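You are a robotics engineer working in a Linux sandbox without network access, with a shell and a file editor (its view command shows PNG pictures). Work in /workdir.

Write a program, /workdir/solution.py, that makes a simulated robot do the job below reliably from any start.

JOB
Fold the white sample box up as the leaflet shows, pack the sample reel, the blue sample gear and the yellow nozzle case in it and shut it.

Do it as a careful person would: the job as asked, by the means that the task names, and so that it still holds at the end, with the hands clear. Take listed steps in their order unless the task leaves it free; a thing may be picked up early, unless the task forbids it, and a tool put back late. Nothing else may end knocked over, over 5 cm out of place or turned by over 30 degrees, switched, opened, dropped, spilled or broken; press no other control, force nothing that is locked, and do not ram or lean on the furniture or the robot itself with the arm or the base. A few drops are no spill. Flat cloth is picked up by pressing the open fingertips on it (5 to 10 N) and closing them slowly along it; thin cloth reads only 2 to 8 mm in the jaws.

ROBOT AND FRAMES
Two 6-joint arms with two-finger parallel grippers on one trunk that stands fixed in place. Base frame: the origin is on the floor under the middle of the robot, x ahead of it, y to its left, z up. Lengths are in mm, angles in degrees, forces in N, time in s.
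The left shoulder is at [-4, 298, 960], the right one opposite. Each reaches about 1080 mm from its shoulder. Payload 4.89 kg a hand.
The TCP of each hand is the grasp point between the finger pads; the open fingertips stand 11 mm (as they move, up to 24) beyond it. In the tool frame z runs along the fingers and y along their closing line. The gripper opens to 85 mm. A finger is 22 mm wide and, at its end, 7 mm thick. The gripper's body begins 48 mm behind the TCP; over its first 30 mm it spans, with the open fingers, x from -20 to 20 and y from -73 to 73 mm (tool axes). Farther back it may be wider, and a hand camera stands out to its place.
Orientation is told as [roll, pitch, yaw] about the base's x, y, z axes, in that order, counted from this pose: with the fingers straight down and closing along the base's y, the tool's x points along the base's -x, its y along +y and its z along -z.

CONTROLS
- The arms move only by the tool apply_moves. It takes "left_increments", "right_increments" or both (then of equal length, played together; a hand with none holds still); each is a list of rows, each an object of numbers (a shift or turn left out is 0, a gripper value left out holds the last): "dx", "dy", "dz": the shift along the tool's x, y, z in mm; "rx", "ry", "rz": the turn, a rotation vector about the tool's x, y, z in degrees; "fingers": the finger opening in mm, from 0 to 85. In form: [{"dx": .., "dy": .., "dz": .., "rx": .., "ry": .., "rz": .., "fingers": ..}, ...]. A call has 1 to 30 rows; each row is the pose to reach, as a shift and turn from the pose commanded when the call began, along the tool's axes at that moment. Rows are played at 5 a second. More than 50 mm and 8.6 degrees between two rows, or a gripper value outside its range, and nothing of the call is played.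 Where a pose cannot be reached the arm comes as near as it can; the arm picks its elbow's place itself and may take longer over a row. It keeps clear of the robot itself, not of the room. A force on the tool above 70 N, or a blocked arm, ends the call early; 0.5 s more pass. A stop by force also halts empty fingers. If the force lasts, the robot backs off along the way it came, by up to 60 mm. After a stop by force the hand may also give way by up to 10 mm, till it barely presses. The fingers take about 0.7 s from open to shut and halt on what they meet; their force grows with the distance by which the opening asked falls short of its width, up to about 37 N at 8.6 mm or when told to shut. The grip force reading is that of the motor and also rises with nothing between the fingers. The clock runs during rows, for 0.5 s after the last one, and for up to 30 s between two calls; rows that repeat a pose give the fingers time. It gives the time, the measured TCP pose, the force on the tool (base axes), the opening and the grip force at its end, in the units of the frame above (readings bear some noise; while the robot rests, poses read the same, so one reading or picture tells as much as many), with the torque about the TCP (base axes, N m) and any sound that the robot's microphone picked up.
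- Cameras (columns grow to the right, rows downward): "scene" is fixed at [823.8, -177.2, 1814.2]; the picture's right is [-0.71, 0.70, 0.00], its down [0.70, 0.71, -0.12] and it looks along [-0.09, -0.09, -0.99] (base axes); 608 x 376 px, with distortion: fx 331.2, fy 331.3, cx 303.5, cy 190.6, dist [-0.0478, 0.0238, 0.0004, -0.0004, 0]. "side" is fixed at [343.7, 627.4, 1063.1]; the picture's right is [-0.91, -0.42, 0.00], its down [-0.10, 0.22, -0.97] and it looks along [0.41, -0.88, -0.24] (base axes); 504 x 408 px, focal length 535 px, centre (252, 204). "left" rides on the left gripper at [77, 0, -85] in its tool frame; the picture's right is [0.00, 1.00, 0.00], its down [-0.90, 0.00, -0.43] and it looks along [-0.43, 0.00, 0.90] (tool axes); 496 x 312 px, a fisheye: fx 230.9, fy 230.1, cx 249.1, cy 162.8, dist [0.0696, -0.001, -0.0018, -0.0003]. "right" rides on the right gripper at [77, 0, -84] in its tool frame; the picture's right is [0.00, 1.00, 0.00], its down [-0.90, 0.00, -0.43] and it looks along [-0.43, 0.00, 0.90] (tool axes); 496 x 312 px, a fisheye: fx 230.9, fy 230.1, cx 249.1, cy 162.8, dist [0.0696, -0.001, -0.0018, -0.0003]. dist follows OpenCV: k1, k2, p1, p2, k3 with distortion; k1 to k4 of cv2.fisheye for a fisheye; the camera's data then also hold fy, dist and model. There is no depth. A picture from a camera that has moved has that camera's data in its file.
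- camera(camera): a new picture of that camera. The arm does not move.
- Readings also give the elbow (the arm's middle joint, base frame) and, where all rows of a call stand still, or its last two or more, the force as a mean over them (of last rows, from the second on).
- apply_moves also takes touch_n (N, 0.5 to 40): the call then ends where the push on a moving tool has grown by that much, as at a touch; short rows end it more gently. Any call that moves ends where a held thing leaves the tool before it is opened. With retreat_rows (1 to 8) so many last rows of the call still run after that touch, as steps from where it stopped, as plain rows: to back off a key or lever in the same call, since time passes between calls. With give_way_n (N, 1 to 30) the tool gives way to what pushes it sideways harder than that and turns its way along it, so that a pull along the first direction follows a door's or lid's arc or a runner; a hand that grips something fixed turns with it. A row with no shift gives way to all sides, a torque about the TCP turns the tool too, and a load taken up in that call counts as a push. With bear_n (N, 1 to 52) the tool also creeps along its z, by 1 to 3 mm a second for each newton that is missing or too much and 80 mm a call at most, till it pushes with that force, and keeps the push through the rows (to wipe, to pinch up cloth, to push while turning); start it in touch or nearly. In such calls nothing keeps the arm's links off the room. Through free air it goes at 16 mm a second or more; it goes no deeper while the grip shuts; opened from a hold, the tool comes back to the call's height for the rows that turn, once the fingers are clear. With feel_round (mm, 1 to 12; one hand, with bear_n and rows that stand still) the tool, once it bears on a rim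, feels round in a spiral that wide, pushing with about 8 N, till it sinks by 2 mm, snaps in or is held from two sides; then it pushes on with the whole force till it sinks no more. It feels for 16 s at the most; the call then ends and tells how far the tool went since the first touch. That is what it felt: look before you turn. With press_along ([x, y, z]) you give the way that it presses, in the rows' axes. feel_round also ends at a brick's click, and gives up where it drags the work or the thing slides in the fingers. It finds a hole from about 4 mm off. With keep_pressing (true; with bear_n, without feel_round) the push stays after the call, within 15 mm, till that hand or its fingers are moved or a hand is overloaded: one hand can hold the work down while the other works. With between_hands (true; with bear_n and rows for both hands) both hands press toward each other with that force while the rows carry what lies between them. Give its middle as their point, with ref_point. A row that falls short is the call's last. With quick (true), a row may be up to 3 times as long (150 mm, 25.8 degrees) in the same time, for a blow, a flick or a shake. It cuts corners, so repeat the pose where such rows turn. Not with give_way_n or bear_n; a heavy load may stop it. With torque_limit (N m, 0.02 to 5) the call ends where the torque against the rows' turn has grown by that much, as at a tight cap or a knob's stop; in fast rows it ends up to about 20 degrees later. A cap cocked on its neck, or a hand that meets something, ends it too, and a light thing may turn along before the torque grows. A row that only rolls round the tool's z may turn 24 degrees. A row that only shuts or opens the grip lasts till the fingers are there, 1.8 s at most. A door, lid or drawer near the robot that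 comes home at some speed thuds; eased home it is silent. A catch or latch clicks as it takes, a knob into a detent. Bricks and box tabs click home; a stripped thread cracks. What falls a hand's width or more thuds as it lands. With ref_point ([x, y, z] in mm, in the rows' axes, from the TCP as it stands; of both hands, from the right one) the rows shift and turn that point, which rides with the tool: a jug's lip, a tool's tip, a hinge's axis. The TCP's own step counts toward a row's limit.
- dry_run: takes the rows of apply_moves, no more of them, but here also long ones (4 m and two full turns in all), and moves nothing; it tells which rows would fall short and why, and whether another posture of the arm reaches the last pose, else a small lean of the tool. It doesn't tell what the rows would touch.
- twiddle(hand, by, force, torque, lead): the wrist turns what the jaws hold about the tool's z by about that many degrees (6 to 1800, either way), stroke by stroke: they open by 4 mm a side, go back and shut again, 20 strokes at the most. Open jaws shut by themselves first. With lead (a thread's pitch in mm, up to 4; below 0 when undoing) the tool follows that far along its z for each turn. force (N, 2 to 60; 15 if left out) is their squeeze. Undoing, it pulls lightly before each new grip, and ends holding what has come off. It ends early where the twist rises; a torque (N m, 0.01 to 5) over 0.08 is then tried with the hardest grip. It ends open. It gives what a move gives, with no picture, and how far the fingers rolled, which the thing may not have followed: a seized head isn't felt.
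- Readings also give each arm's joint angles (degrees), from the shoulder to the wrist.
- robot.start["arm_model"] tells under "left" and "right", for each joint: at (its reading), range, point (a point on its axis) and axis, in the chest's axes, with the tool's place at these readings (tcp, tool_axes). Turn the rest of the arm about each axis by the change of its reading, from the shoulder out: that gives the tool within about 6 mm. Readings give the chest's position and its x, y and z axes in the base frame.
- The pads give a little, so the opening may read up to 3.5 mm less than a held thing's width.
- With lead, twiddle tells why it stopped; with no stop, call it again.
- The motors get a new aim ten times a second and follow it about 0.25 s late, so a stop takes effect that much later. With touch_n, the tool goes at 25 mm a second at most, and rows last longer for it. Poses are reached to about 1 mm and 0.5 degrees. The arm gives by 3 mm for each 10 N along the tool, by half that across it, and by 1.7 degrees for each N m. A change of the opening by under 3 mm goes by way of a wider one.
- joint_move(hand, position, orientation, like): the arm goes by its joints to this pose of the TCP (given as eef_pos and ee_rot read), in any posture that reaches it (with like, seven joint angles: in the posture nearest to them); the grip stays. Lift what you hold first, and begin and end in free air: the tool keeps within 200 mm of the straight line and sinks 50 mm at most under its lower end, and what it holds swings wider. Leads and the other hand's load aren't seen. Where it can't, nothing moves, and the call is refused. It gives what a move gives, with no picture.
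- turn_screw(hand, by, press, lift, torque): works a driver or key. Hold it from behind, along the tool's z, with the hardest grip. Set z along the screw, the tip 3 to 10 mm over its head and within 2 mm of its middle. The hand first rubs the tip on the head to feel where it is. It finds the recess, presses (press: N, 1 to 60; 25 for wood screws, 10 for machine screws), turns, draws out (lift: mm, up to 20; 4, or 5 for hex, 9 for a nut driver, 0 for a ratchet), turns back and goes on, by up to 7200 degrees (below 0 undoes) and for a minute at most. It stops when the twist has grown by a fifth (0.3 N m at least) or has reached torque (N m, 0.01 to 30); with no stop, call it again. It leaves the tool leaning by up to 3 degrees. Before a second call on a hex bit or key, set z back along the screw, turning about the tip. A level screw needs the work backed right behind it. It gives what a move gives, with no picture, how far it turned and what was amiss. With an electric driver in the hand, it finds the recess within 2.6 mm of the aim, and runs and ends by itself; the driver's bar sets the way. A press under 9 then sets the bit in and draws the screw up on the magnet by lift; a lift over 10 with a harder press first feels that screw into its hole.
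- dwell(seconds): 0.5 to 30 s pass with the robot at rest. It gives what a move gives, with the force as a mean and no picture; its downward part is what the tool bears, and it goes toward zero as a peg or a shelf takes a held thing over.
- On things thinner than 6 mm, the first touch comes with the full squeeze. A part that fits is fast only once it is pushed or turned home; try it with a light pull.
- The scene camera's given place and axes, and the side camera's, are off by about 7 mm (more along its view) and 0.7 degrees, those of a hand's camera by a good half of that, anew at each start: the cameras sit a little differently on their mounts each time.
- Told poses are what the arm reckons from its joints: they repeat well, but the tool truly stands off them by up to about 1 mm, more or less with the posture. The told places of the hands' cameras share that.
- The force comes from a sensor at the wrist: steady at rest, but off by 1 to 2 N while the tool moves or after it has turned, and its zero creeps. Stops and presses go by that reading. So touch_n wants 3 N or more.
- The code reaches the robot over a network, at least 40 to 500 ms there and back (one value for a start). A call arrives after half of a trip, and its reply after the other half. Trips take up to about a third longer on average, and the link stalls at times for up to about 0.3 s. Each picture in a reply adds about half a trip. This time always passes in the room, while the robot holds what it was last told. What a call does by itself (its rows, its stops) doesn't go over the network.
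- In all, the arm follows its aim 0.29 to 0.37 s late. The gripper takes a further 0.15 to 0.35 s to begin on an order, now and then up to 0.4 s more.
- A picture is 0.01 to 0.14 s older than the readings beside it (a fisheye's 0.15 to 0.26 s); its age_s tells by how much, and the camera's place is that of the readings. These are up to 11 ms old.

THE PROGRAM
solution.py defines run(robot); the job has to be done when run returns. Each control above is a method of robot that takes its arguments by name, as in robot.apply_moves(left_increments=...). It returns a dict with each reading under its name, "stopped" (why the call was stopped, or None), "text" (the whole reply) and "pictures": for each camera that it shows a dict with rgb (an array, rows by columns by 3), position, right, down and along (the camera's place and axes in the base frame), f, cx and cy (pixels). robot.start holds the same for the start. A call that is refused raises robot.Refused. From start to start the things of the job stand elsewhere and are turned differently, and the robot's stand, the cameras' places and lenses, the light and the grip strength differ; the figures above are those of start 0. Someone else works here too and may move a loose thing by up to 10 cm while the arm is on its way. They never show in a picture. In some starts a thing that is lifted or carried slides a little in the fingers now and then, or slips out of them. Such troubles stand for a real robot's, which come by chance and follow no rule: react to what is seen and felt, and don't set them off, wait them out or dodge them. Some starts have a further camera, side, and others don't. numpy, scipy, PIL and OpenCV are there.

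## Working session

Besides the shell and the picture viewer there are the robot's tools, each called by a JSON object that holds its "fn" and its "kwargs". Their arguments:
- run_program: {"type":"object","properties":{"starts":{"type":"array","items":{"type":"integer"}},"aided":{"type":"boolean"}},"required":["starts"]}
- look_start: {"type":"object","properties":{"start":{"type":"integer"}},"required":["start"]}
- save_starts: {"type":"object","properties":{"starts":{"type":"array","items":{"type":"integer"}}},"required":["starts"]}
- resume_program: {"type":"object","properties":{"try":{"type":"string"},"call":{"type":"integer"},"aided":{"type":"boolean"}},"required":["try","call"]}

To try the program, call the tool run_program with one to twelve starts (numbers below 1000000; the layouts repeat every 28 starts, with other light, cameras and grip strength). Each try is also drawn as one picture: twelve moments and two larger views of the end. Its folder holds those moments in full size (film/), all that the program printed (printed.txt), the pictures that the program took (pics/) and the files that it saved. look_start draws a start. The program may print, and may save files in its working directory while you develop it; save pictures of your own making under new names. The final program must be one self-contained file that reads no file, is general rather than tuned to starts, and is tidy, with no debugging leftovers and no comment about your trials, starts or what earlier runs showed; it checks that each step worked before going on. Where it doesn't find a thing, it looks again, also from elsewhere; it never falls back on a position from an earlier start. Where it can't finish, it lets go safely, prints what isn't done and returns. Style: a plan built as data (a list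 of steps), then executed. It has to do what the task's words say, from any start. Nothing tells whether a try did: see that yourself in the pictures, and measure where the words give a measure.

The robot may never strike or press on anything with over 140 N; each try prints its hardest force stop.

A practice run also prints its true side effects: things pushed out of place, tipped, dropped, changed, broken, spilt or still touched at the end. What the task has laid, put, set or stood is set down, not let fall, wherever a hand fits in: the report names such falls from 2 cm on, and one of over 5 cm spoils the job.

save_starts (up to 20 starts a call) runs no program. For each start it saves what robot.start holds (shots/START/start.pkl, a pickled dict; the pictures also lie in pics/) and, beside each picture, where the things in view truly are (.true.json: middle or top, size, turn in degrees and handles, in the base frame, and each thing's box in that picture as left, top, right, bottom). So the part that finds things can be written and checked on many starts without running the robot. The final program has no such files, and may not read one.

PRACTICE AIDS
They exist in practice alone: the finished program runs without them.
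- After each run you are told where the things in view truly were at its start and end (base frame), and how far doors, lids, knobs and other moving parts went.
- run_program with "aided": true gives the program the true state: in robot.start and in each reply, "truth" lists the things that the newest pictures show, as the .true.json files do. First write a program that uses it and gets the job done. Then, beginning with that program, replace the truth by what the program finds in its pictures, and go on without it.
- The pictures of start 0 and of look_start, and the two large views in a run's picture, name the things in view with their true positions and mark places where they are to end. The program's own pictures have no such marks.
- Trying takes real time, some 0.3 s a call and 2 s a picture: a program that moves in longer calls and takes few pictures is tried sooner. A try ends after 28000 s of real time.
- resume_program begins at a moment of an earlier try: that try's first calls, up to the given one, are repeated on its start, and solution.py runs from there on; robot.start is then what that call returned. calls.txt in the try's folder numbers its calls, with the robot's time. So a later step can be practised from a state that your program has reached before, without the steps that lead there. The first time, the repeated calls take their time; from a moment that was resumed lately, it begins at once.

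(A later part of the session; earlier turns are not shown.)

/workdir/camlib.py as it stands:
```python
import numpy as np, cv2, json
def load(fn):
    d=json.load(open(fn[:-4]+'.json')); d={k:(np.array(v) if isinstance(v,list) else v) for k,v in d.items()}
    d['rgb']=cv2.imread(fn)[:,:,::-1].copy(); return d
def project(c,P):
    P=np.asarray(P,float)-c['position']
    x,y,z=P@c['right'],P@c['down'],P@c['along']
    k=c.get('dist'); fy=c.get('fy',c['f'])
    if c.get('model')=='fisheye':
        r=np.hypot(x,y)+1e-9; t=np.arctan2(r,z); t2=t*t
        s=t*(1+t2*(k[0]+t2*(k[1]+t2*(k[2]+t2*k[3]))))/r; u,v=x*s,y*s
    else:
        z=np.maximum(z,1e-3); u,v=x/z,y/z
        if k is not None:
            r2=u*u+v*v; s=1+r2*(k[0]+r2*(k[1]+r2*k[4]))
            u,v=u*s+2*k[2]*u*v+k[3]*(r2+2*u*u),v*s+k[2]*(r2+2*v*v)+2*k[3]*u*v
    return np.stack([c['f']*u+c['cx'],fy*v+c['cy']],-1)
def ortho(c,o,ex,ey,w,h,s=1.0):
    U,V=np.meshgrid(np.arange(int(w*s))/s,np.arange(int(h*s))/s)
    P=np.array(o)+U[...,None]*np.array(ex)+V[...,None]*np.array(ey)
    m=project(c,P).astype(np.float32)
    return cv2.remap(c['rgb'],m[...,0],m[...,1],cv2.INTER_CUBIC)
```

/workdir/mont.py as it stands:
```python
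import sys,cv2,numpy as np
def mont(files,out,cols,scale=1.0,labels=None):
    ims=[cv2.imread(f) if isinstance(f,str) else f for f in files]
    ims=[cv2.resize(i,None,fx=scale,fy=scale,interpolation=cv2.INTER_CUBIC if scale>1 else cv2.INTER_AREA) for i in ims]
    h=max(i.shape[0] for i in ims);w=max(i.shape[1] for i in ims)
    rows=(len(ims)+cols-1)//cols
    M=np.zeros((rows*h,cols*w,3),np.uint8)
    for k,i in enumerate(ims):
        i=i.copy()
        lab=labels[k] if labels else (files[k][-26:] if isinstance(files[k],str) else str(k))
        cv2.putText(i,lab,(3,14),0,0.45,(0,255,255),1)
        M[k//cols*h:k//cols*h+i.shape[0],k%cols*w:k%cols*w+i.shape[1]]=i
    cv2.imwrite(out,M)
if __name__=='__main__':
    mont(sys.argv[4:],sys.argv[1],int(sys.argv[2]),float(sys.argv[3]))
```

```bash
cd /workdir; cat src/50_arms.py src/60_job.py src/70_prepare.py
```

```text
# ---------------------------------------------------------------- the arms

Pose = namedtuple("Pose", "position axes opening")


class Arms:
    """Plays paths of TCP poses (base frame) and keeps track of what the robot was last told."""

    def __init__(self, robot):
        self.robot = robot
        self.reading = robot.start
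        self.aim = {hand: self.measured(hand) for hand in HANDS}
        self.mounts = {}
        self.clicks = 0

    def measured(self, hand):
        axes = Rotation.from_euler("xyz", self.reading[hand + "_ee_rot"], degrees=True).as_matrix() @ FINGERS_DOWN
        return Pose(vec(*self.reading[hand + "_eef_pos"]), axes, np.clip(self.reading[hand + "_width"], 0, 85))

    def force(self, hand):
        return vec(*self.reading[hand + "_force"])

    def note(self, reply):
        self.reading = reply
        self.clicks += str(reply.get("heard", "")).count("click")

    def wait(self, seconds):
        self.note(self.robot.dwell(seconds=seconds))

    def shoot(self, *cameras):
        self.wait(0.5)
        hands = [sphere for hand in HANDS for sphere in hand_spheres(*self.measured(hand))]
        return [Shot(name, self.robot.camera(camera=name)["pictures"][name],
                     self.mounts.setdefault(name, np.zeros(6)), hands) for name in cameras]

    def rows(self, paths, step):
        """The paths cut into rows that the robot accepts."""
        rows, last = [], self.aim
        for goals in zip(*paths.values()):
            goals = dict(zip(paths, goals))
            shifts = {hand: goal.position - last[hand].position for hand, goal in goals.items()}
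            turns = {hand: rotation_vector(last[hand].axes.T @ goal.axes) for hand, goal in goals.items()}
            count = 1 + int(max(max(np.linalg.norm(shifts[hand]) / step, np.linalg.norm(turns[hand]) / 8)
                                for hand in goals))
            for share in np.arange(1, count + 1) / count:
                rows.append({hand: Pose(last[hand].position + share * shifts[hand],
                                        last[hand].axes @ turn(turns[hand], share), goal.opening)
                             for hand, goal in goals.items()})
            last = goals
        return rows

    def increment(self, hand, pose):
        start = self.aim[hand]
        numbers = np.r_[(pose.position - start.position) @ start.axes,
                        rotation_vector(start.axes.T @ pose.axes), pose.opening]
        return dict(zip(("dx", "dy", "dz", "rx", "ry", "rz", "fingers"), map(float, numbers)))

    def play(self, paths, step=40, carrying=False, **options):
        """Move the hands along their paths together.  Tells whether a touch ended the move."""
        rows, interruptions = self.rows(paths, step), 0
        while rows:
            batch, start = rows[:30], dict(self.aim)
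            increments = {hand + "_increments": [self.increment(hand, row[hand]) for row in batch] for hand in paths}
            try:
                self.note(self.robot.apply_moves(**increments, **options))
            except self.robot.Refused as refusal:
                raise StepFailed(f"the move was refused ({refusal})")
            self.aim.update(batch[-1])
            reason = self.reading["stopped"] or ("out of reach" if "out of reach" in self.reading["text"] else "")
            if not reason:
                rows = rows[30:]
                continue
            number = re.search(r"row (\d+)", reason)
            reached = min(int(number.group(1)), len(batch)) - 1 if number else 0
            for hand in paths:
                self.aim[hand] = self.measured(hand)._replace(opening=batch[reached][hand].opening)
            if "touch_n" in options and "as much as was asked" in reason:
                for hand, pose in batch[reached].items():
                    way = unit(batch[-1][hand].position - start[hand].position)
                    shortfall = (pose.position - self.aim[hand].position) @ way
                    self.aim[hand] = pose._replace(position=pose.position - shortfall * way)
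                return True
            interruptions += 1
            if carrying or "left the tool" not in reason or interruptions > 6:
                raise StepFailed(reason)
            rows = rows[reached:]
        return False

    def go(self, hand, *poses, **options):
        return self.play({hand: poses}, **options)

    def shift(self, hand, by, **options):
        return self.go(hand, self.aim[hand]._replace(position=self.aim[hand].position + by), **options)

    def grip(self, hand, opening):
        """Set the fingers and return the opening that they reach."""
        self.go(hand, *[self.aim[hand]._replace(opening=opening)] * 3)
        return self.measured(hand).opening

    def press(self, hand, force, *poses, **options):
        """Push straight down with this force, on the spot and then along the poses."""
        down = (-Z @ self.aim[hand].axes).tolist()
        self.go(hand, *[self.aim[hand]] * 6, *poses, bear_n=force, press_along=down, **options)

    def settle(self, hand):
        """In free air: draw the record of the hand's aim toward its measured pose."""
        aim, measured = self.aim[hand], self.measured(hand)
        gap = measured.position - aim.position
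        share = 1.0 if np.linalg.norm(gap) > 2.5 else 0.4
        self.aim[hand] = Pose(aim.position + share * gap,
                              aim.axes @ turn(rotation_vector(aim.axes.T @ measured.axes), share), aim.opening)


# ---------------------------------------------------------------- the work place

Hold = namedtuple("Hold", "hand y axes watch_y")
UPRIGHT = attitude()
OTHER = {LEFT: RIGHT, RIGHT: LEFT}
ASIDE = {LEFT: 400, RIGHT: -280}     # where along the box a hand waits
VIEW_HEIGHT = 190
EDGE_TO_BOX = 100                    # the near side and wing stand out over the table's edge
WORK_Y = 75                          # both arms reach all of the box here
CORNER = 11                          # half the width of a fingertip


class Job:
    """What is known of the box, the table and the samples, and the moves that all steps share."""

    def __init__(self, robot):
        self.arms = Arms(robot)
        self.box = None
        self.edge = None
        self.holding = None
        self.samples = {}

    def to_base(self, point):
        origin, axes = box_frame(self.box)
        return origin + axes @ point

    def to_box(self, point):
        origin, axes = box_frame(self.box)
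        return (point - origin) @ axes

    def pose(self, point, axes=UPRIGHT, opening=0, at=(0, 0)):
        """The pose that puts the spot at (tool x, y) of the fingertips on a point of the box frame."""
        axes = box_frame(self.box)[1] @ axes
        return Pose(self.to_base(point) - axes @ (*at, tip_length(opening)), axes, opening)

    def tip(self, hand, at=(0, 0)):
        position, axes, opening = self.arms.measured(hand)
        return self.to_box(position + axes @ (*at, tip_length(opening)))

    def rise(self, hand, height, **options):
        if self.tip(hand)[2] < height - 5:
            self.arms.shift(hand, (height - self.tip(hand)[2]) * Z, step=25, **options)
        self.arms.settle(hand)

    def travel(self, hand, pose, height=100, **options):
        """Go to a pose in free air, with the fingertips at least this high on the way."""
        self.rise(hand, height, **options)
        lack = height - self.to_box(pose.position + pose.axes[:, 2] * tip_length(pose.opening))[2]
        self.arms.go(hand, pose._replace(position=pose.position + max(lack, 0) * Z), pose, **options)
        self.arms.settle(hand)

    def stand_by(self, hand, y=None):
        self.travel(hand, self.pose((0, ASIDE[hand] if y is None else y, VIEW_HEIGHT)))

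    def match_box(self, guess, shots, panels):
        """The box as the pictures show it, starting from a guess; None if they do not bear that out."""
        def slack(box):
            return {"x": 10, "y": 10, "yaw": 3, **{name: 3 for name in FLAT if box[name]}}
        box = fit_box(guess, shots, slack(guess))
        if panels:
            for panel in panels:
                box[panel] = likeliest_angle(box, shots, panel)
            box = fit_box({**guess, **{key: box[key] for key in ("x", "y", "yaw", *panels)}}, shots, slack(box))
        return box if well_seen(box, shots) else None

    def look(self, hand, y, *panels):
        """Measure from above where the box lies and how far these panels are folded."""
        self.stand_by(hand, y)
        shots = self.arms.shoot(hand)
        box = self.match_box(self.box, shots, panels)
        if box is None:
            for shot in self.arms.shoot("scene") + shots:
                guess = fit_box(search_box(self.box, shot, [self.box["z"]]), [shot], {"x": 20, "y": 20, "yaw": 5})
                box = box or self.match_box(guess, shots, panels)
        if box is None:
            raise StepFailed("the box does not look as it should")
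        self.box = box

    def confirm(self, hand, y, panel, angle, tolerance):
        self.box[panel] = angle
        self.look(hand, y, panel)
        if abs(self.box[panel] - angle) > tolerance:
            raise StepFailed(f"the {panel} stands at {self.box[panel]:.0f} degrees instead of about {angle}")

    def let_go(self):
        if self.holding:
            self.arms.shift(self.holding.hand, 35 * Z)
            hand, self.holding = self.holding.hand, None
            self.arms.settle(hand)
            self.stand_by(hand)

    def hold(self, hold):
        """See that the box is pinned to the table in this way.  Returns the free hand."""
        hand, free = hold.hand, OTHER[hold.hand]
        if self.holding is hold and self.arms.force(hand)[2] > 15:
            return free
        self.let_go()
        self.stand_by(free)
        self.travel(hand, self.pose((0, hold.y, 85), hold.axes))
        self.look(free, hold.watch_y)
        self.arms.go(hand, self.pose((0, hold.y, 75), hold.axes))
        self.arms.shift(hand, -85 * Z, step=5, touch_n=4)
        if self.tip(hand)[2] > 12:
            raise StepFailed("the holding hand met something above the card")
        self.arms.press(hand, 30, keep_pressing=True)
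        self.holding = hold
        self.look(free, hold.watch_y)
        if np.linalg.norm(self.tip(hand)[:2] - (0, hold.y)) > 10:
            raise StepFailed("the box is not held at the right spot")
        return free


# ---------------------------------------------------------------- steps: getting ready

def find_blank(job):
    """Find the flat blank and the table's edge, from other places if need be."""
    arms = job.arms
    slack = {"x": 20, "y": 20, "z": 30, "yaw": 5}
    for spread in (0, 150, 150):
        if spread:
            arms.shift(LEFT, vec(0, spread, 30))
        shots = arms.shoot("scene", *HANDS)
        for shot in shots:
            box = fit_box(search_box({**FLAT, "z": 0}, shot, span(615, 890, 25)), [shot], slack)
            if well_seen(box, [shot]):
                job.box = fit_box(box, shots, slack, calibrate=True)
                job.edge = find_table_edge(job.box, shots)
                return
    raise StepFailed("the flat box is nowhere to be seen")


def work_place(job):
    return {**job.box, "x": job.edge + EDGE_TO_BOX, "y": WORK_Y, "yaw": 0.0}


def at_work_place(job):
    box, goal = job.box, work_place(job)
    return abs(box["x"] - goal["x"]) < 8 and abs(box["y"] - goal["y"]) < 25 and abs(wrap(box["yaw"])) < 2


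def slide_way(job):
    """Where the blank's middle goes on the way to the work place, and how far it has turned there."""
    start, twist = job.to_base(BLANK_MIDDLE), -wrap(job.box["yaw"])
    end = box_frame(work_place(job))[0] + BLANK_MIDDLE
    pivot = end - X * (20 if abs(twist) > 45 else 0)
    return [(start, 0), (pivot, 0), (pivot, twist / 2), (pivot, twist), (end, twist)]


def slide_blank(job):
    """Press the open fingers on the blank and slide it to the work place."""
    arms = job.arms
    job.stand_by(LEFT)
    job.look(RIGHT, BLANK_MIDDLE[1])
    if abs(job.box["z"]) < 0: pass


BLANK_MIDDLE = vec(0, 55, 0)
```

```bash
cd /workdir; cat lib1.py st.py
```

```text
import numpy as np, pickle, cv2
from scipy.spatial.transform import Rotation as Rot
R0=np.diag([-1.,1,-1])
def Rx(a): return Rot.from_euler('x',a,degrees=True).as_matrix()
def Ry(a): return Rot.from_euler('y',a,degrees=True).as_matrix()
def Rz(a): return Rot.from_euler('z',a,degrees=True).as_matrix()
def rpy2R(r): return Rot.from_euler('xyz',r,degrees=True).as_matrix()@R0
def R2rpy(R): return Rot.from_matrix(R@R0).as_euler('xyz',degrees=True)
def V(*a): return np.array(a,float)
def sind(a): return np.sin(np.radians(a))
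def cosd(a): return np.cos(np.radians(a))
def tiplen(w): return np.sqrt(57.5**2-(w/2-5.7)**2)-33
H=('left','right')
LOG=open('log.txt','a')
def log(*a): print(*a,file=LOG,flush=True)
AB={'left side':'LS','right side':'RS','left front ear':'LF','right front ear':'RF','left back ear':'LB','right back ear':'RB','front wall':'FW','wall top':'WT','inner wall':'IW','back wall':'BW','lid':'LID','left lid wing':'LW','right lid wing':'RW','lid flap':'FL'}
class Rig:
    def __init__(s,robot):
        s.r=robot; s.last=robot.start; s.cmd={}; s.n=0
        if 'left_eef_pos' not in s.last: s.last=robot.dwell(seconds=.5); s.n=1
        s.O=np.zeros(3); s.B=np.eye(3)
        for h in H: s.sync(h)
    def truth(s): return {t['name'].replace('white sample box ',''):t for t in s.last.get('truth',[])}
    def boxtruth(s):
        T=s.truth(); b=T['white sample box']
        M={'left side':(-81,0),'right side':(81,0),'front wall':(0,-69.5),'back wall':(0,69.5)}
        A=[(0,0)]+[M[k] for k in M if k in T]; B=[b['centre'][:2]]+[T[k]['pivot'][:2] for k in M if k in T]
        if 'lid' in T and 'back wall' in T and abs(T['back wall']['now'])<3 and abs(T['lid']['now'])<3:
            A+=[(0,122.5),(0,188.7)];B+=[T['lid']['pivot'][:2],T['lid']['centre'][:2]]
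        A=np.array(A)@[1,1j];B=np.array(B)@[1,1j]
        a=np.angle(np.sum((B-B.mean())*np.conj(A-A.mean()))); o=B.mean()-A.mean()*np.exp(1j*a)
        s.O=V(o.real,o.imag,740); s.B=Rz(np.degrees(a)); log('box',s.O.round(1),np.degrees(a).round(2))
    def meas(s,h): return np.array(s.last[h+'_eef_pos'],float),rpy2R(s.last[h+'_ee_rot'])
    def force(s,h): return s.B.T@np.array(s.last[h+'_force'])
    def sync(s,h):
        p,R=s.meas(h); f=R.T@np.array(s.last[h+'_force'])
        if np.linalg.norm(f)>2.5: p=p-R@(f*[.15,.15,.3])
        s.cmd[h]=(p,R)
    def at(s,h,pt=(0,0,24.2),cmd=False):
        p,R=s.cmd[h] if cmd else s.meas(h); return s.B.T@(p+R@V(*pt)-s.O)
    def ori(s,h): return s.B.T@s.cmd[h][1]
    def pose(s,p,R,w=None,pt=(0,0,24.2)):
        R=s.B@R; return (s.O+s.B@V(*p)-R@V(*pt),R,w)
    quiet=False
    def ang(s,k):
        T=s.truth(); return next((T[n]['now'] for n in AB if AB[n]==k and n in T),None)
    def report(s,tag=''):
        if s.quiet and not any('reach' in k for k in s.last): return
        T=s.truth(); L=s.last
        extra=[l for l in L['text'].split('\n') if not l.startswith(('stops so','left_','right_','time','chest','left joints allow','right joints allow'))]
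        b=T.get('white sample box',{})
        log(f"[{s.n}] {tag} t={L.get('time')}",*[f"{h[0].upper()} {s.at(h).round(1).tolist()} F{s.force(h).round(1).tolist()} w{L[h+'_width']}" for h in H],'|',' '.join(f"{AB[k]}={T[k]['now']:.0f}" for k in AB if k in T and abs(T[k]['now'])>.4),b.get('centre'),b.get('yaw'),b.get('tilt'),*[e[:150].replace('the force on the tool changed by as much as was asked; the commanded pose now lies on the row','TOUCH')[:110] for e in extra])
    def pic(s,*cams):
        for c in cams:
            r=s.r.camera(camera=c); s.n+=1
            if 'truth' in r: s.last['truth']=r['truth']
        s.report('pic'); return r['pictures'][c]
    def move(s,left=None,right=None,step=40,tag='',**kw):
        P={h:([p] if isinstance(p,tuple) else list(p)) for h,p in (('left',left),('right',right)) if p is not None}
        n=max(map(len,P.values()))
        for h in P: P[h]+=[P[h][-1]]*(n-len(P[h]))
        rows={h:[] for h in P}; prev={h:s.cmd[h] for h in P}
        for i in range(n):
            D={h:(P[h][i][0]-prev[h][0],Rot.from_matrix(prev[h][1].T@P[h][i][1]).as_rotvec()) for h in P}
            m=int(max(max(1,np.ceil(np.linalg.norm(d)/step),np.ceil(np.degrees(np.linalg.norm(r))/8)) for d,r in D.values()))
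            for h in P:
                for k in range(1,m+1): rows[h].append((prev[h][0]+D[h][0]*k/m,prev[h][1]@Rot.from_rotvec(D[h][1]*k/m).as_matrix(),P[h][i][2]))
                prev[h]=P[h][i]
        N=len(next(iter(rows.values())))
        s.check(rows,N,tag)
        for a in range(0,N,30):
            args={}
            for h in P:
                p0,Ra=s.cmd[h]; out=[]
                for p,R,w in rows[h][a:a+30]:
                    r=dict(zip(('dx','dy','dz','rx','ry','rz'),map(float,np.r_[Ra.T@(p-p0),Rot.from_matrix(Ra.T@R).as_rotvec(degrees=True)])))
                    if w is not None: r['fingers']=float(w)
                    out.append(r)
                args[h+'_increments']=out; s.cmd[h]=(p,R)
            s.last=s.r.apply_moves(**args,**kw); s.n+=1
            short=any('reach' in k for k in s.last)
            if s.last['stopped'] or short or 'bear_n' in kw:
                for h in P: s.sync(h)
            s.report(tag)
            if s.last['stopped'] or short: return False
        return True
    def go(s,h,p,R=None,w=None,pt=(0,0,24.2),**kw):
        return s.move(**{h:s.pose(p,s.ori(h) if R is None else R,w,pt)},**kw)
    def rel(s,h,d,w=None,**kw):
        p,R=s.cmd[h]; return s.move(**{h:(p+s.B@V(*d),R,w)},**kw)
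    def dwell(s,t): s.last=s.r.dwell(seconds=t); s.n+=1; s.report('dwell')
    def hold(s,h,n=20):
        s.rel(h,(0,0,-25),touch_n=4,tag='touch')
        p,R=s.cmd[h]
        s.move(**{h:[(p,R,None)]*6},bear_n=n,keep_pressing=True,press_along=list(R.T@V(0,0,-1)),tag='hold')

    def check(s,rows,N,tag):
        import kin
        q={h:np.array(s.last[h+'_joint angles'])[kin.J] for h in H}; best=(99,0)
        Bd={h:kin.body(h,q[h],s.last[h+'_width']) for h in H}
        for i in sorted(set(list(range(0,N,4))+[N-1])):
            for h in rows:
                p,R,w=rows[h][i]; q[h],ok=kin.ik(h,p,R,q[h]); Bd[h]=kin.body(h,q[h],min(85,s.last[h+'_width']) if w is None else w)
            d,p=kin.clear(Bd['left'][::2],Bd['right'][::2])
            if d<best[0]: best=(d,s.B.T@(p-s.O))
        if best[0]<10: log('CLEAR',tag,round(best[0]),best[1].round())
from lib1 import *
Z=V(0,0,1)
def lean(d,a): return Rot.from_rotvec(np.cross(Z,d)*np.radians(a)).as_matrix()
X,Y=V(1,0,0),V(0,1,0)
def hold(g,h,xy,R,w=40,n=30,zs=80):
    pt=(0,0,tiplen(w))
    g.move(**{h:[g.pose((*xy,zs),R,w,pt),g.pose((*xy,14),R,w,pt)]}); g.hold(h,n)
def up(g,h,z=90):
    p=g.at(h,cmd=True); g.rel(h,(0,0,z-p[2]),step=20)
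def fold(g,h,hinge,u,L,peak,yaw,r2=None,times=1,tilt=3,back=True,wait=0):
    """lift a flat panel's edge and fold it over"""
    hinge=V(*hinge,0); R=lean(-u,tilt)@Rz(yaw)@R0; pt=(-11*np.sign(R[:,0]@u),0,24.2)
    def P(r,z): return g.pose(hinge+u*r+Z*z,R,0,pt)
    q=g.quiet; g.quiet=True
    g.move(**{h:[P(L+6,80),P(L+6,6)]})
    g.move(**{h:P(L+6,-5)},touch_n=3,step=2)
    z=g.at(h,pt)[2]-1; f0=g.force(h)
    g.move(**{h:[P(L+5,z),P(L+2,z)]})
    for r in np.arange(L,L-12,-1.5):
        g.move(**{h:[P(r,z)]*3}); f=g.force(h)-f0
        if f@u-.6*f[2]>2.5: break
    e=(g.at(h,pt)-hinge)@u; log('edge',round(r,1),round(e,1),f.round(1),round(z,1))
    hinge=hinge+u*(e-L); r=L-2; g.quiet=q
    g.move(**{h:[P((r-.08*a)*cosd(a),z+(r-.08*a)*sind(a)) for a in range(5,61,5)]},tag='lift')
    r2=r2 or L-11; hinge=hinge-2*u
    def push(a): return P(r2*cosd(a)+sind(a),z+2+r2*sind(a)-cosd(a))
    for i in range(times):
        g.move(**{h:[push(a) for a in list(range(70,peak,10))+[peak]]},tag='over')
        if wait: g.dwell(wait)
        if back: g.move(**{h:[push(a) for a in range(peak-10,69,-15)]+[push(70)]},tag='back')
def ear(g,h,sx,sy,R,peak=160,r=48,z=22):
    hinge=V(sx*84,sy*67.2,z)
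    def P(a,dz=0):
        d=V(-sx*sind(a),sy*cosd(a),0); n=V(-sx*cosd(a),-sy*sind(a),0)
        sup=11*abs(R[:,0]@n)+7*abs(R[:,1]@n)
        return g.pose(hinge+r*d-n*(sup+1)+Z*dz,R,0)
    g.move(**{h:[P(-12,55),P(-12)]+[P(a) for a in list(range(0,peak,10))+[peak]]},tag='ear',step=25)
    g.move(**{h:[P(a) for a in range(peak-15,70,-15)]+[P(75),P(75,55)]},tag='earback',step=25)
def stage1(g):
    g.boxtruth()
    hold(g,'left',(0,50),lean(Y,35)@Rz(-90)@R0)
    fold(g,'right',(-81,-25),-X,53.3,146,0,times=2); up(g,'right'); g.boxtruth()
    fold(g,'right',(81,-25),X,53.3,146,0,times=2); up(g,'right'); g.pic('scene'); g.boxtruth()
    for sx in (1,-1): ear(g,'right',sx,-1,R0)
    g.pic('side','scene')
def front(g,h='right',x=0):
    fold(g,h,(x,-125.2),-Y,55.3,120,90,back=False)
    g.pic('side')
    R=g.ori(h); pt=(-11,0,24.2)
    for y,z in ((-92,42),(-82,50),(-72,58),(-62,66),(-52,68)):
        g.go(h,(x,y,z),pt=pt,step=6)
    g.pic('side')
    for y,z in ((-42,62),(-38,54),(-36,46),(-36,38)):
        g.go(h,(x,y,z),pt=pt,step=6)
    g.pic('side')
    for y,z in ((-38,30),(-42,24),(-48,20),(-55,18),(-60,18),(-64,18)):
        g.go(h,(x,y,z),pt=pt,step=6)
    g.pic('side')
def rot2(r,a): return V(0,-r*cosd(a),r*sind(a))
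def front(g,h='right',x=0):
    fold(g,h,(x,-127.6),-Y,52,105,90,back=False)
    R=g.ori(h); pt=(-11,0,24.2); H0=V(x,-69.5,-.5)
    P=lambda p:g.pose(p,R,0,pt)
    g.move(**{h:[P((x,-165,42)),P((x,-165,20)),P((x,-128,20))]},step=10)
    def L(a,b,d=21): return H0+rot2(58,a)+rot2(d,a+b)+rot2(1,a+b-90)
    for a in range(0,91,15):
        g.move(**{h:[P(L(max(a-7.5,0),100)),P(L(a,100))]},tag=f'roll{a}')
    g.pic('left')
    for b in (115,130): g.move(**{h:[P(L(90,b))]},tag=f'b{b}')
    g.move(**{h:[P(L(90,100)),P(L(75,90)),P(L(60,80)),P(L(45,60)),P((x,-135,65))]},step=10)
    g.pic('left')
def lock(g,h='right',x=0):
    def P(y,z,w,l):
        return g.pose((x,y,z),lean(-Y,l)@R0,w,(0,w/2+2,tiplen(w)))
    def Q(z,w,l,y=-70.5):
        return g.pose((x,y,z),lean(-Y,l)@R0,w,(0,-w/2,tiplen(w)))
    g.move(**{h:P(-125,62,42,15)})
    for y in (-95,-75,-55,-40): g.move(**{h:P(y,60,42,15)},step=8)
    for z,w,l in ((46,42,15),(36,39,12),(28,34,8),(22,28,5),(19,20,2),(19,12,0),(19,0,0)):
        g.move(**{h:[Q(z,w,l)]*3},step=5)
        if w in (34,0): g.pic('left','right')
    g.move(**{h:[Q(19,20,0,-77)]*3},step=5)
```

```bash
cd /workdir; cat st2.py
```

```text
from st import *
def rel(g,h,d,**kw):
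    p,R=g.cmd[h]; t=(p+g.B@V(*d),R,kw.pop('w',None))
    for i in range(3):
        if g.move(**{h:t},**kw): break
def lift(g,h,z=100):
    rel(g,h,(0,0,35)); g.sync(h); rel(g,h,(0,0,z-g.at(h)[2]))
def ear(g,h,sx,sy,R,peak=168,r=48,z=22):
    hinge=V(sx*82,sy*67.2,z)
    def P(a,dz=0):
        d=V(-sx*sind(a),sy*cosd(a),0); n=V(-sx*cosd(a),-sy*sind(a),0)
        sup=11*abs(R[:,0]@n)+7*abs(R[:,1]@n)
        return g.pose(hinge+r*d-n*(sup+1)+Z*dz,R,0)
    g.move(**{h:[P(-55,55),P(-55)]+[P(a) for a in list(range(-40,peak,10))+[peak]]},tag='ear',step=25)
    g.move(**{h:[P(a) for a in range(peak-15,70,-15)]+[P(75),P(75,55)]},tag='earback',step=25)
HL=lean(Y,35)@Rz(-90)@R0; HR=lean(-Y,35)@Rz(90)@R0
def A(g):
    g.boxtruth()
    g.move(left=g.pose((0,220,200),R0,0))
    g.move(right=g.pose((0,-120,200),HR,0))
    hold(g,'right',(0,-30),HR,0)
    for sx in (-1,1):
        fold(g,'left',(sx*81,20),sx*X,53.3,153,0,times=2); up(g,'left'); g.boxtruth()
    g.pic('scene')
    for sx in (1,-1): ear(g,'left',sx,1,R0,r=45)
    g.pic('side','scene')
def Bq(g):
    g.boxtruth()
    lift(g,'right'); g.go('right',(0,-160,100),R0)
    g.go('left',(0,20,110),HL)
    hold(g,'left',(0,10),HL,0); g.boxtruth()
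    for sx in (1,-1): ear(g,'right',sx,-1,R0)
    g.pic('side','scene'); g.boxtruth(); h='right'; x=0
    fold(g,h,(x,-127.6),-Y,52,110,90,back=False)
    R=g.ori(h); pt=(-11,0,24.2); H0=V(x,-69.5,-.5)
    P=lambda p:g.pose(p,R,0,pt)
    g.move(**{h:[P((x,-165,42)),P((x,-165,20)),P((x,-128,20))]},step=10)
    def L(a,b,d=21): return H0+rot2(58,a)+rot2(d,a+b)+rot2(1,a+b-90)
    g.move(**{h:[P(L(a,100)) for a in np.arange(0,86,7)]},tag='roll')
    g.move(**{h:[P(L(75,90)),P(L(60,80)),P(L(45,60)),P((x,-140,65))]},step=10)
    g.pic('side'); g.boxtruth(); x=-35
    def P(y,z,w,l): return g.pose((x,y,z),lean(-Y,l)@lean(-X,12)@R0,w,(0,w/2+2,tiplen(w)))
    def Q(z,w,l,y=-70.5): return g.pose((x,y,z),lean(-Y,l)@lean(-X,12)@R0,w,(0,-w/2,tiplen(w)))
    g.move(**{h:P(-135,62,42,15)})
    g.move(**{h:P(-40,60,42,15)},step=8)
    for z,w,l in ((46,42,15),(36,39,12),(28,34,8),(24,28,5),(22,20,2),(22,12,0),(22,7,0)):
        for i in range(2):
            if g.move(**{h:[Q(z,w,l)]*3},step=5): break
def C(g):
    lift(g,'left',100)
    RL=lean(X,10)@Rz(-180)@R0
    g.go('left',(60,80,110),Rz(-90)@R0,0); g.go('left',(60,80,110),RL,0); g.boxtruth()
    g.go('left',(45,-67,68),RL,0,pt=(11,0,24.2))
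    g.hold('left',28); h='right'
    for w in (0,16):
        p,R=g.cmd[h]; g.move(right=[(p,R,w)]*4)
    g.dwell(1)
    lift(g,'left',100); g.go('left',(60,120,110),Rz(-90)@R0,0); g.go('left',(0,330,110),Rz(-90)@R0,0)
    lift(g,'right',110)
    g.pic('side','scene')
def D(g):
    g.boxtruth(); R=lean(-Y,25)@Rz(90)@R0
    g.go('right',(0,100,110),R,0)
    hold(g,'right',(0,140),R,0); g.boxtruth()
    fold(g,'left',(0,254.6),Y,47,172,-90,times=2); up(g,'left'); g.pic('scene'); g.boxtruth()
    g.go('left',(0,300,90),R0)
    for sx in (-1,1):
        g.go('left',(sx*130,280,90),R0)
        fold(g,'left',(sx*77.5,218),sx*X,45,172,0,times=2); up(g,'left'); g.boxtruth()
    g.go('left',(0,330,110),Rz(-90)@R0,0)
    g.pic('side','scene')
def B1(g,peak=130):
    g.boxtruth()
    lift(g,'right'); g.go('right',(0,-160,100),R0)
    g.go('left',(0,20,110),HL)
    hold(g,'left',(0,10),HL,0); g.boxtruth()
    for sx in (1,-1): ear(g,'right',sx,-1,R0,peak)
    g.boxtruth(); h='right'; x=0
    fold(g,h,(x,-127.6),-Y,52,105,90,back=False)
    R=g.ori(h); pt=(-11,0,24.2); H0=V(x,-69.5,-.5)
    P=lambda p:g.pose(p,R,0,pt)
    g.move(**{h:[P((x,-165,42)),P((x,-165,20)),P((x,-128,20))]},step=10)
    def L(a,b,d=21): return H0+rot2(58,a)+rot2(d,a+b)+rot2(1,a+b-90)
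    g.move(**{h:[P(L(a,97)) for a in np.arange(0,57,7)]},tag='roll')
    g.move(**{h:[P(L(45,70)),P((x,-145,55)),P((x,-165,55))]},step=10)
def B2(g,x=-40):
    g.boxtruth(); h='right'
    def P(p,w,l): return g.pose(p,lean(-Y,l)@lean(-X,18)@R0,w,(11,w/2+5,tiplen(w)))
    def Q(z,w,l,y=-70.5): return g.pose((x,y,z),lean(-Y,l)@lean(-X,18)@R0,w,(11,-w/2,tiplen(w)))
    H0=V(x,-69.5,0)
    g.move(**{h:[P((x,-150,55),42,15),P((x,-140,22),42,15)]})
    for a in (45,60,75,90): g.move(**{h:[P(H0+rot2(58,b)-Z*6-Y*2,42,15) for b in (a-10,a-5,a)]},step=8,tag=f'a{a}')
    for y,z in ((-70,62),(-60,68),(-52,68),(-46,64),(-44,58),(-44,53)): g.move(**{h:P((x,y,z),42,15)},step=5)
    for z,w,l in ((46,42,15),(36,39,12),(28,34,8),(24,28,5),(22,20,2),(22,12,0),(22,7,0)):
        for i in range(2):
            if g.move(**{h:[Q(z,w,l)]*3},step=5): break
        if g.force(h)[2]>20: return
def B1(g,peak=165):
    g.boxtruth()
    lift(g,'right'); g.go('right',(0,-160,100),R0)
    g.go('left',(0,20,110),HL)
    hold(g,'left',(0,10),HL,0); g.boxtruth()
    for sx in (1,-1): ear(g,'right',sx,-1,R0,peak)
    g.boxtruth(); h='right'; x=0
    fold(g,h,(x,-127.6),-Y,52,100,90,back=False)
    g.go(h,(0,-185,45)); g.go(h,(0,-190,60),lean(-Y,15)@R0,36)
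def B2(g,x=0,top=87,d=22):
    g.boxtruth(); h='right'; w=36
    def P(p,w=w,l=15): return g.pose(p,lean(-Y,l)@R0,w,(0,w/2+5,tiplen(w)-2))
    def Q(z,w,l,y=-70.5): return g.pose((x,y,z),lean(-Y,l)@R0,w,(0,-w/2,tiplen(w)))
    H0=V(x,-69.5,.5)
    def L(a,b): return H0+rot2(58,a)+rot2(d,a+b)+rot2(2.5,a+b-90)
    g.move(**{h:[P((x,-170,42)),P((x,-170,d)),P((x,-128,d))]},step=10)
    B=lambda a:np.interp(a,[0,30,65],[95,90,72])
    for A in (30,60,75,top): g.move(**{h:[P(L(a,B(a))) for a in np.linspace(A-(25 if A<70 else 8),A,5)]},tag=f'a{A}')
    for b in (85,95,105,115,125): g.move(**{h:[P(L(top,b-5)),P(L(top,b))]},tag=f'b{b}')
    for z,w,l in ((32,30,10),(26,26,6),(22,20,2),(22,12,0),(22,7,0)):
        for i in range(2):
            if g.move(**{h:[Q(z,w,l)]*3},step=5): break
        if g.force(h)[2]>20: return
def B1b(g):
    g.boxtruth(); h='right'; x=0; R=lean(-Y,3)@Rz(90)@R0; pt=(-11,0,24.2); H0=V(x,-69.5,-.5)
    P=lambda p:g.pose(p,R,0,pt)
    g.move(**{h:[P((x,-175,60))]})
    g.move(**{h:[P((x,-175,42)),P((x,-175,20)),P((x,-128,20))]},step=10)
    def L(a,b,d=21): return H0+rot2(58,a)+rot2(d,a+b)+rot2(1,a+b-90)
    B=lambda a:np.interp(a,[0,30,70],[98,95,78])
    for A in (30,60,84): g.move(**{h:[P(L(a,B(a))) for a in np.linspace(A-24,A,5)]},tag=f'a{A}')
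    g.move(**{h:[P(L(84,b)) for b in (85,92,100)]},tag='level')
    g.move(**{h:[P(L(84,75)),P(L(65,60)),P(L(45,45)),P((x,-140,62))]},step=10)
def B2(g,x=0,top=85,d=24):
    g.boxtruth(); h='right'; w=38
    def P(p,w=w,l=15): return g.pose(p,lean(-Y,l)@R0,w,(0,w/2+5,tiplen(w)-2))
    def Q(z,w,l,y=-70.5): return g.pose((x,y,z),lean(-Y,l)@R0,w,(0,-w/2,tiplen(w)))
    H0=V(x,-69.5,.5)
    def L(a,b): return H0+rot2(58,a)+rot2(d,a+b)+rot2(2.5,a+b-90)
    g.move(**{h:[P((x,-140,62))]})
    g.move(**{h:[P(L(40,50))]},step=8)
    B=lambda a:np.interp(a,[40,85],[50,72])
    for A in (55,70,top): g.move(**{h:[P(L(a,B(a))) for a in np.linspace(A-10,A,3)]},tag=f'a{A}')
    for a,b in ((top,85),(top,97),(top+3,107),(top+5,117),(top+5,127)): g.move(**{h:[P(L(a,b-5)),P(L(a,b))]},tag=f'b{b}')
    for z,w,l in ((32,30,10),(26,26,6),(22,20,2),(22,12,0),(22,7,0)):
        for i in range(2):
            if g.move(**{h:[Q(z,w,l)]*3},step=5): break
        if g.force(h)[2]>20: return
def nudge(g,h,sx,y=-40):
    P=lambda x,z:g.pose((sx*(x+11),y,z),R0,0)
    g.move(**{h:[P(100,75),P(100,38)]}); g.move(**{h:P(76,38)},touch_n=3,step=3,tag='nudge'); g.move(**{h:[P(95,38),P(95,75)]},tag='nudged')
def B1(g):
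    g.boxtruth(); h='right'
    for sx in (-1,1): nudge(g,h,sx)
    g.boxtruth()
    fold(g,h,(0,-127.6),-Y,52,100,90,back=False)
def C(g):
    h='right'; RR=lean(-X,18)@R0; g.boxtruth()
    rel(g,h,(0,0,0),w=18); g.sync(h)
    for i in range(2): g.go(h,(-38,-67.3,26),RR,18,step=8)
    g.move(right=[g.pose((-38,-67.3,26),RR,6)]*5)
    lift(g,'left',100)
    RL=lean(X,10)@Rz(-180)@R0
    g.go('left',(60,80,110),Rz(-90)@R0,0); g.go('left',(60,80,110),RL,0); g.boxtruth()
    g.go('left',(38,-66,68),RL,0,pt=(11,0,24.2))
    g.hold('left',28)
    for w in (0,16):
        p,R=g.cmd[h]; g.move(right=[(p,R,w)]*4)
    g.dwell(5)
    lift(g,'left',100); g.go('left',(60,120,110),Rz(-90)@R0,0); g.go('left',(0,330,110),Rz(-90)@R0,0)
    lift(g,'right',110)
    g.pic('scene')
def D(g):
    g.boxtruth(); R=lean(-Y,25)@Rz(90)@R0
    g.go('right',(0,100,110),R,0)
    hold(g,'right',(0,140),R,0); g.boxtruth()
    fold(g,'left',(0,254.6),Y,47,170,-90,wait=8); up(g,'left'); g.pic('scene'); g.boxtruth()
    g.go('left',(0,300,90),R0)
    for sx in (-1,1):
        g.go('left',(sx*130,280,90),R0)
        fold(g,'left',(sx*77.5,212),sx*X,45,170,0,wait=8); up(g,'left'); g.boxtruth()
    g.go('left',(0,330,110),Rz(-90)@R0,0)
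    g.pic('side','scene')
def r2(r,a): return V(0,r*cosd(a),r*sind(a))
def LP(a,b,s=132,off=0): return V(0,69.5,.5)+r2(53,a)+r2(s,a+b)+r2(off,a+b-90)
def E1(g):
    lift(g,'right',110); g.pic('scene'); g.boxtruth(); R=lean(-Y,30)@Rz(90)@R0
    g.go('right',(0,-5,110),R,0); hold(g,'right',(0,-5),R,0); g.boxtruth()
    def P(a,w,dz=0): return g.pose(LP(a,4*(a>0))+r2(32,102+a*.4)+r2(dz,102+a*.4),lean(-Y,12+a*.4)@R0,w)
    g.move(left=[P(0,30,40),P(0,30)]); g.move(left=[P(0,0)]*4)
    g.move(left=[P(a,0) for a in range(4,42,4)]); g.dwell(4)
    g.move(left=[P(40,30)]*3)
    for i in range(2): g.move(left=[P(40,30,40)])
    g.go('left',(0,330,170),lean(Y,50)@Rz(90)@R0,0)
    g.pic('side','scene')
def E2(g):
    def P(a,b,l,s=112,off=1): return g.pose(LP(a,b,s,off),lean(Y,l)@Rz(90)@R0,0,(11,0,24.2))
    g.move(left=[P(8,0,65,190),P(10,0,65)])
    g.move(left=[P(a,0,min(65,110-a)) for a in range(15,61,5)])
    g.move(left=[P(a,5,min(65,110-a)) for a in range(65,91,5)]); g.dwell(8); g.pic('side')
    for b in (20,35,50):
        g.move(left=[P(90,b,10)],step=10)
        if b==20: 
            lift(g,'right',110); g.go('right',(0,-120,110)); g.go('right',(0,-72,30),pt=(-11,0,24.2))
    g.pic('side')
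    for b in (60,70,80,88,92): g.move(left=[g.pose(LP(90,b,95,1),Rz(90)@R0,0,(-11,0,24.2))],step=8)
    g.dwell(8); g.pic('side')
    g.rel('left',(0,0,100),step=10); g.dwell(3); g.pic('side')
def PL(g,a,b,l,s=112,off=1): return g.pose(LP(a,b,s,off),lean(Y,l)@Rz(-90)@R0,0,(-11,0,24.2))
def E1(g):
    g.boxtruth(); lift(g,'right',110); g.pic('scene'); g.boxtruth()
    F=V(0,-70,0)
    def P(t,w,z=28): return g.pose(F+Rx(t)@V(0,3,z),Rx(t)@R0,w)
    g.move(right=[P(0,30,110)]); g.move(right=[P(0,30)]); g.move(right=[P(0,0)]*4)
    g.move(left=PL(g,10,0,55,190))
    g.move(right=[P(t,0) for t in range(4,21,4)]); g.pic('side')
    g.move(left=PL(g,14,0,55,100),step=20)
    g.move(left=[PL(g,a,0,55,s) for a,s in zip(np.linspace(16,35,5),np.linspace(102,112,5))],right=[P(t,0) for t in (16,12,8,4,0)]); g.pic('side')
    g.move(left=[PL(g,a,8,55) for a in range(40,91,5)]); g.dwell(8); g.pic('side')
    g.move(left=[PL(g,a,0,55) for a in range(85,29,-5)]); g.pic('side')
    g.move(right=[P(0,30)]*3); lift(g,'right',110); g.pic('scene')
def E2(g):
    g.boxtruth(); R=lean(-Y,40)@Rz(90)@R0; pt=(-4,0,tiplen(50))
    g.go('right',(0,-110,100),R,50,pt); g.go('right',(0,-71.5,56),R,50,pt)
    g.move(left=[PL(g,a,3,55) for a in range(35,86,5)])
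    g.move(left=[PL(g,86,0,42,27)],step=10); g.move(left=[PL(g,90,0,42,27)]); g.pic('side')
    for b in (15,30,45,60,70,80,90,100):
        g.move(left=[PL(g,92,c,42-c*.5,27) for c in (b-7,b)])
        if b in (45,80): g.pic('side')
    g.go('right',(0,-90,80),pt=pt); g.go('right',(0,-45,75),pt=(11,0,tiplen(50))); g.hold('right',10)
    g.dwell(10); g.pic('side')
    lift(g,'left',150); g.pic('side'); lift(g,'right',150); g.dwell(3); g.pic('side')
```

```bash
cd /workdir; cat st3.py; cat devlib.py; cat solution.py; cat ll pv
```

```text
from st2 import *
def D(g):
    g.boxtruth(); R=lean(-Y,25)@Rz(90)@R0
    g.go('right',(0,100,110),R,0)
    hold(g,'right',(0,140),R,0); g.boxtruth()
    fold(g,'left',(0,254.6),Y,47,100,-90,wait=8,back=False)
    g.go('left',(0,310,40)); up(g,'left'); g.pic('scene'); g.boxtruth()
    g.go('left',(0,300,90),R0)
    for sx in (-1,1):
        g.go('left',(sx*130,280,90),R0)
        fold(g,'left',(sx*77.5,212),sx*X,45,158,0,wait=8); up(g,'left'); g.boxtruth()
    g.go('left',(0,330,110),Rz(-90)@R0,0)
    g.pic('scene')
def E1(g):
    g.boxtruth(); lift(g,'right',110); g.pic('scene'); g.boxtruth()
    F=V(0,-70,0)
    def P(t,w,z=28): return g.pose(F+Rx(t)@V(0,3,z),Rx(t)@R0,w)
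    g.move(right=[P(0,30,110)]); g.move(right=[P(0,30)]); g.move(right=[P(0,0)]*4)
    g.move(left=PL(g,10,0,55,190))
    g.move(right=[P(t,0) for t in range(4,21,4)])
    g.move(left=PL(g,14,0,55,100),step=20)
    g.move(left=[PL(g,a,0,55,s) for a,s in zip(np.linspace(16,35,5),np.linspace(102,112,5))],right=[P(t,0) for t in (16,12,8,4,0)])
    g.move(left=[PL(g,a,8,55) for a in range(40,91,5)]); g.dwell(8)
    g.move(left=[PL(g,a,0,55) for a in range(85,24,-5)])
    g.move(right=[P(0,30)]*3); lift(g,'right',110); g.pic('scene')
def pack(g):
    h='right'; T=g.truth(); g.boxtruth()
    for n,xy in (('sample reel',(0,15)),('blue sample gear',(-42,-18)),('yellow nozzle case',(46,-15))):
        t=T[n]; log(t); p=g.B.T@(V(*t['centre'])-g.O); by=np.degrees(np.arctan2(g.B[1,0],g.B[0,0]))
        yaw=(t['yaw']-by+90+90)%180-90 if 'case' in n else 0
        R=Rz(yaw)@R0; pt=(0,0,20)
        g.go(h,(p[0],p[1],110),R,80,pt); g.go(h,(p[0],p[1],4),R,80,pt); g.move(right=[g.pose((p[0],p[1],4),R,0,pt)]*4)
        w=g.last['right_width']
        g.go(h,(p[0],p[1],100),R,0,pt); g.go(h,(*xy,100),R0,0,pt); g.go(h,(*xy,14),R0,0,pt);g.dwell(1)
        g.go(h,(*xy,0),R0,0,pt,touch_n=3,step=3); rel(g,h,(0,0,1),w=w+10); rel(g,h,(0,0,0));rel(g,h,(0,0,100)); g.dwell(1)
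    g.pic('scene')
def E2(g,bmax=72):
    g.boxtruth(); R=lean(-Y,50)@Rz(90)@R0; pt=(-11,0,tiplen(50))
    g.go('right',(0,-100,100),R,50,pt); g.go('right',(0,-90,45),R,50,pt); g.go('right',(0,-70.5,45),R,50,pt,step=5)
    g.move(left=[PL(g,a,3,55) for a in range(35,86,5)])
    g.move(left=[PL(g,86,0,42,27)],step=10); g.move(left=[PL(g,90,0,42,27)]); g.pic('side')
    for b in (15,30,45,60,bmax):
        g.move(left=[PL(g,92,c,42-c*.5,27) for c in (b-7,b)])
    g.dwell(8); g.pic('side')
    g.move(left=[PL(g,90,c,42-c*.5,27) for c in (50,30,10)]+[PL(g,70,0,50,27)]); g.dwell(2); g.pic('side')
def FP(e,f,d=28,off=1): return LP(90,90-e)+r2(d,180-e+f)+r2(off,90-e+f)
def E2(g):
    g.boxtruth(); R=lean(-Y,50)@Rz(90)@R0; pt=(-11,0,24.2); h='right'
    g.go(h,(0,-100,100),R,0,pt); g.go(h,(0,-90,45),R,0,pt); g.go(h,(0,-69.5,45),R,0,pt,step=5)
    g.move(left=[PL(g,a,3,55) for a in range(35,86,5)])
    g.move(left=[PL(g,84,0,40,16)],step=10); g.move(left=[PL(g,90,0,40,16)]); g.pic('side')
    for b in (15,30,45,55):
        g.move(left=[PL(g,91,c,36,16) for c in (b-7,b)])
    p,R=g.cmd['left']; g.move(left=[(p,R,None)]*6,bear_n=18,keep_pressing=True,press_along=list(R.T@V(0,0,-1)),tag='hold')
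    g.dwell(5); g.pic('side')
    R=lean(-Y,20)@Rz(90)@R0
    P=lambda p:g.pose(p,R,0,pt)
    g.go(h,(0,-110,50),pt=pt); g.move(right=[P((0,-110,150)),P(FP(36,60,28,25))])
    for e,f in ((36,62),(34,72),(32,82),(30,92),(28,102),(26,110),(24,110),(20,106),(16,102),(13,98)):
        g.move(right=[P(FP(e,f))],step=5,tag=f'e{e}f{f}')
        if e in(26,13): g.pic('side')
    g.move(right=[P((0,-75,75)),P((0,-75,125)),P((0,-25,125))],step=15); g.pic('side')
    g.go(h,(0,-30,60),Rz(90)@R0,0,pt,step=8); g.hold(h,8); g.dwell(8)
    lift(g,'left',150); lift(g,'right',150); g.dwell(5); g.pic('side'); g.dwell(30)
import pickle,json,sys,time,glob,os
for f in sorted(glob.glob('/workdir/src/*.py')): exec(compile(open(f).read(),f,'exec'))
from camlib import load
from mont import mont
def spheres_of(d):
    return [s for h in HANDS for s in hand_spheres(vec(*d[h+'_eef_pos']),Rotation.from_euler('xyz',d[h+'_ee_rot'],degrees=True).as_matrix()@FINGERS_DOWN,d[h+'_width'])]
def start_shots(s):
    d=pickle.load(open(f'/workdir/shots/{s}/start.pkl','rb')); T={}
    for f in glob.glob(f'/workdir/shots/{s}/pics/*.true.json'): T.update({t['name']:t for t in json.load(open(f))['things']})
    return {n:Shot(n,p,np.zeros(6),spheres_of(d)) for n,p in d['pictures'].items()},T
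def draw(s,box,k=1.,reach=1.5):
    im=s.rgb[:,:,::-1].copy(); im[...,0]+=60*(1-s.clear); im=cv2.resize(np.uint8(im.clip(0,255)),None,fx=k,fy=k)
    o=trace_outline(s,box_rims(box),reach)
    for p,w in zip(o.pixel,o.strength): cv2.circle(im,tuple(np.int32((p+.5)*k*8-4).tolist()),8,(0,int(255*w),int(255*(1-w))),-1,cv2.LINE_AA,3)
    return im
import sys,os
sys.path.insert(0,'/workdir')
from st3 import *
def run(robot):
    g=Rig(robot); E2(g)
#!/bin/bash
d=$(ls -d /workdir/runs/*/ | sort -V | tail -1); echo $d; cut -c1-${2:-330} $d/log.txt | tail -${1:-100}
#!/usr/bin/env python3
# pv cam [n last] [crop size] : montage of the last run's pictures cropped round the box
import sys,glob,re,cv2,numpy as np
sys.path.insert(0,'/workdir')
from camlib import *
from mont import mont
import os
d=os.environ.get('D') or sorted(glob.glob('/workdir/runs/*/'),key=lambda s:int(s.split('/')[-2].split('_')[0]))[-1]
cams=sys.argv[1].split(','); n=int(sys.argv[2]) if len(sys.argv)>2 else 6; S=float(sys.argv[3]) if len(sys.argv)>3 else 170
b=[l for l in open(d+'/log.txt') if l.startswith('box')][-1]; o=np.array([float(x) for x in re.findall(r'-?\d+\.?\d*',b)[:3]])+[0,0,50]
F=sorted(f for c in cams for f in glob.glob(d+f'/pics/*_{c}.png'))[-n:]; ims=[]
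for f in F:
    c=load(f); im=c['rgb'][:,:,::-1]
    if c.get('model')!='fisheye':
        u=project(c,o); r=S*c['f']/np.linalg.norm(o-c['position']); k=210/r
        im=cv2.warpAffine(im,np.array([[k,0,240-k*u[0]],[0,k,180-k*u[1]]]),(496,340),flags=cv2.INTER_CUBIC)
    ims.append(im.copy())
mont(ims,'/workdir/v/a.png',min(3,len(ims)) if len(ims)!=4 else 2,1,[f.split('/')[-1] for f in F])
```

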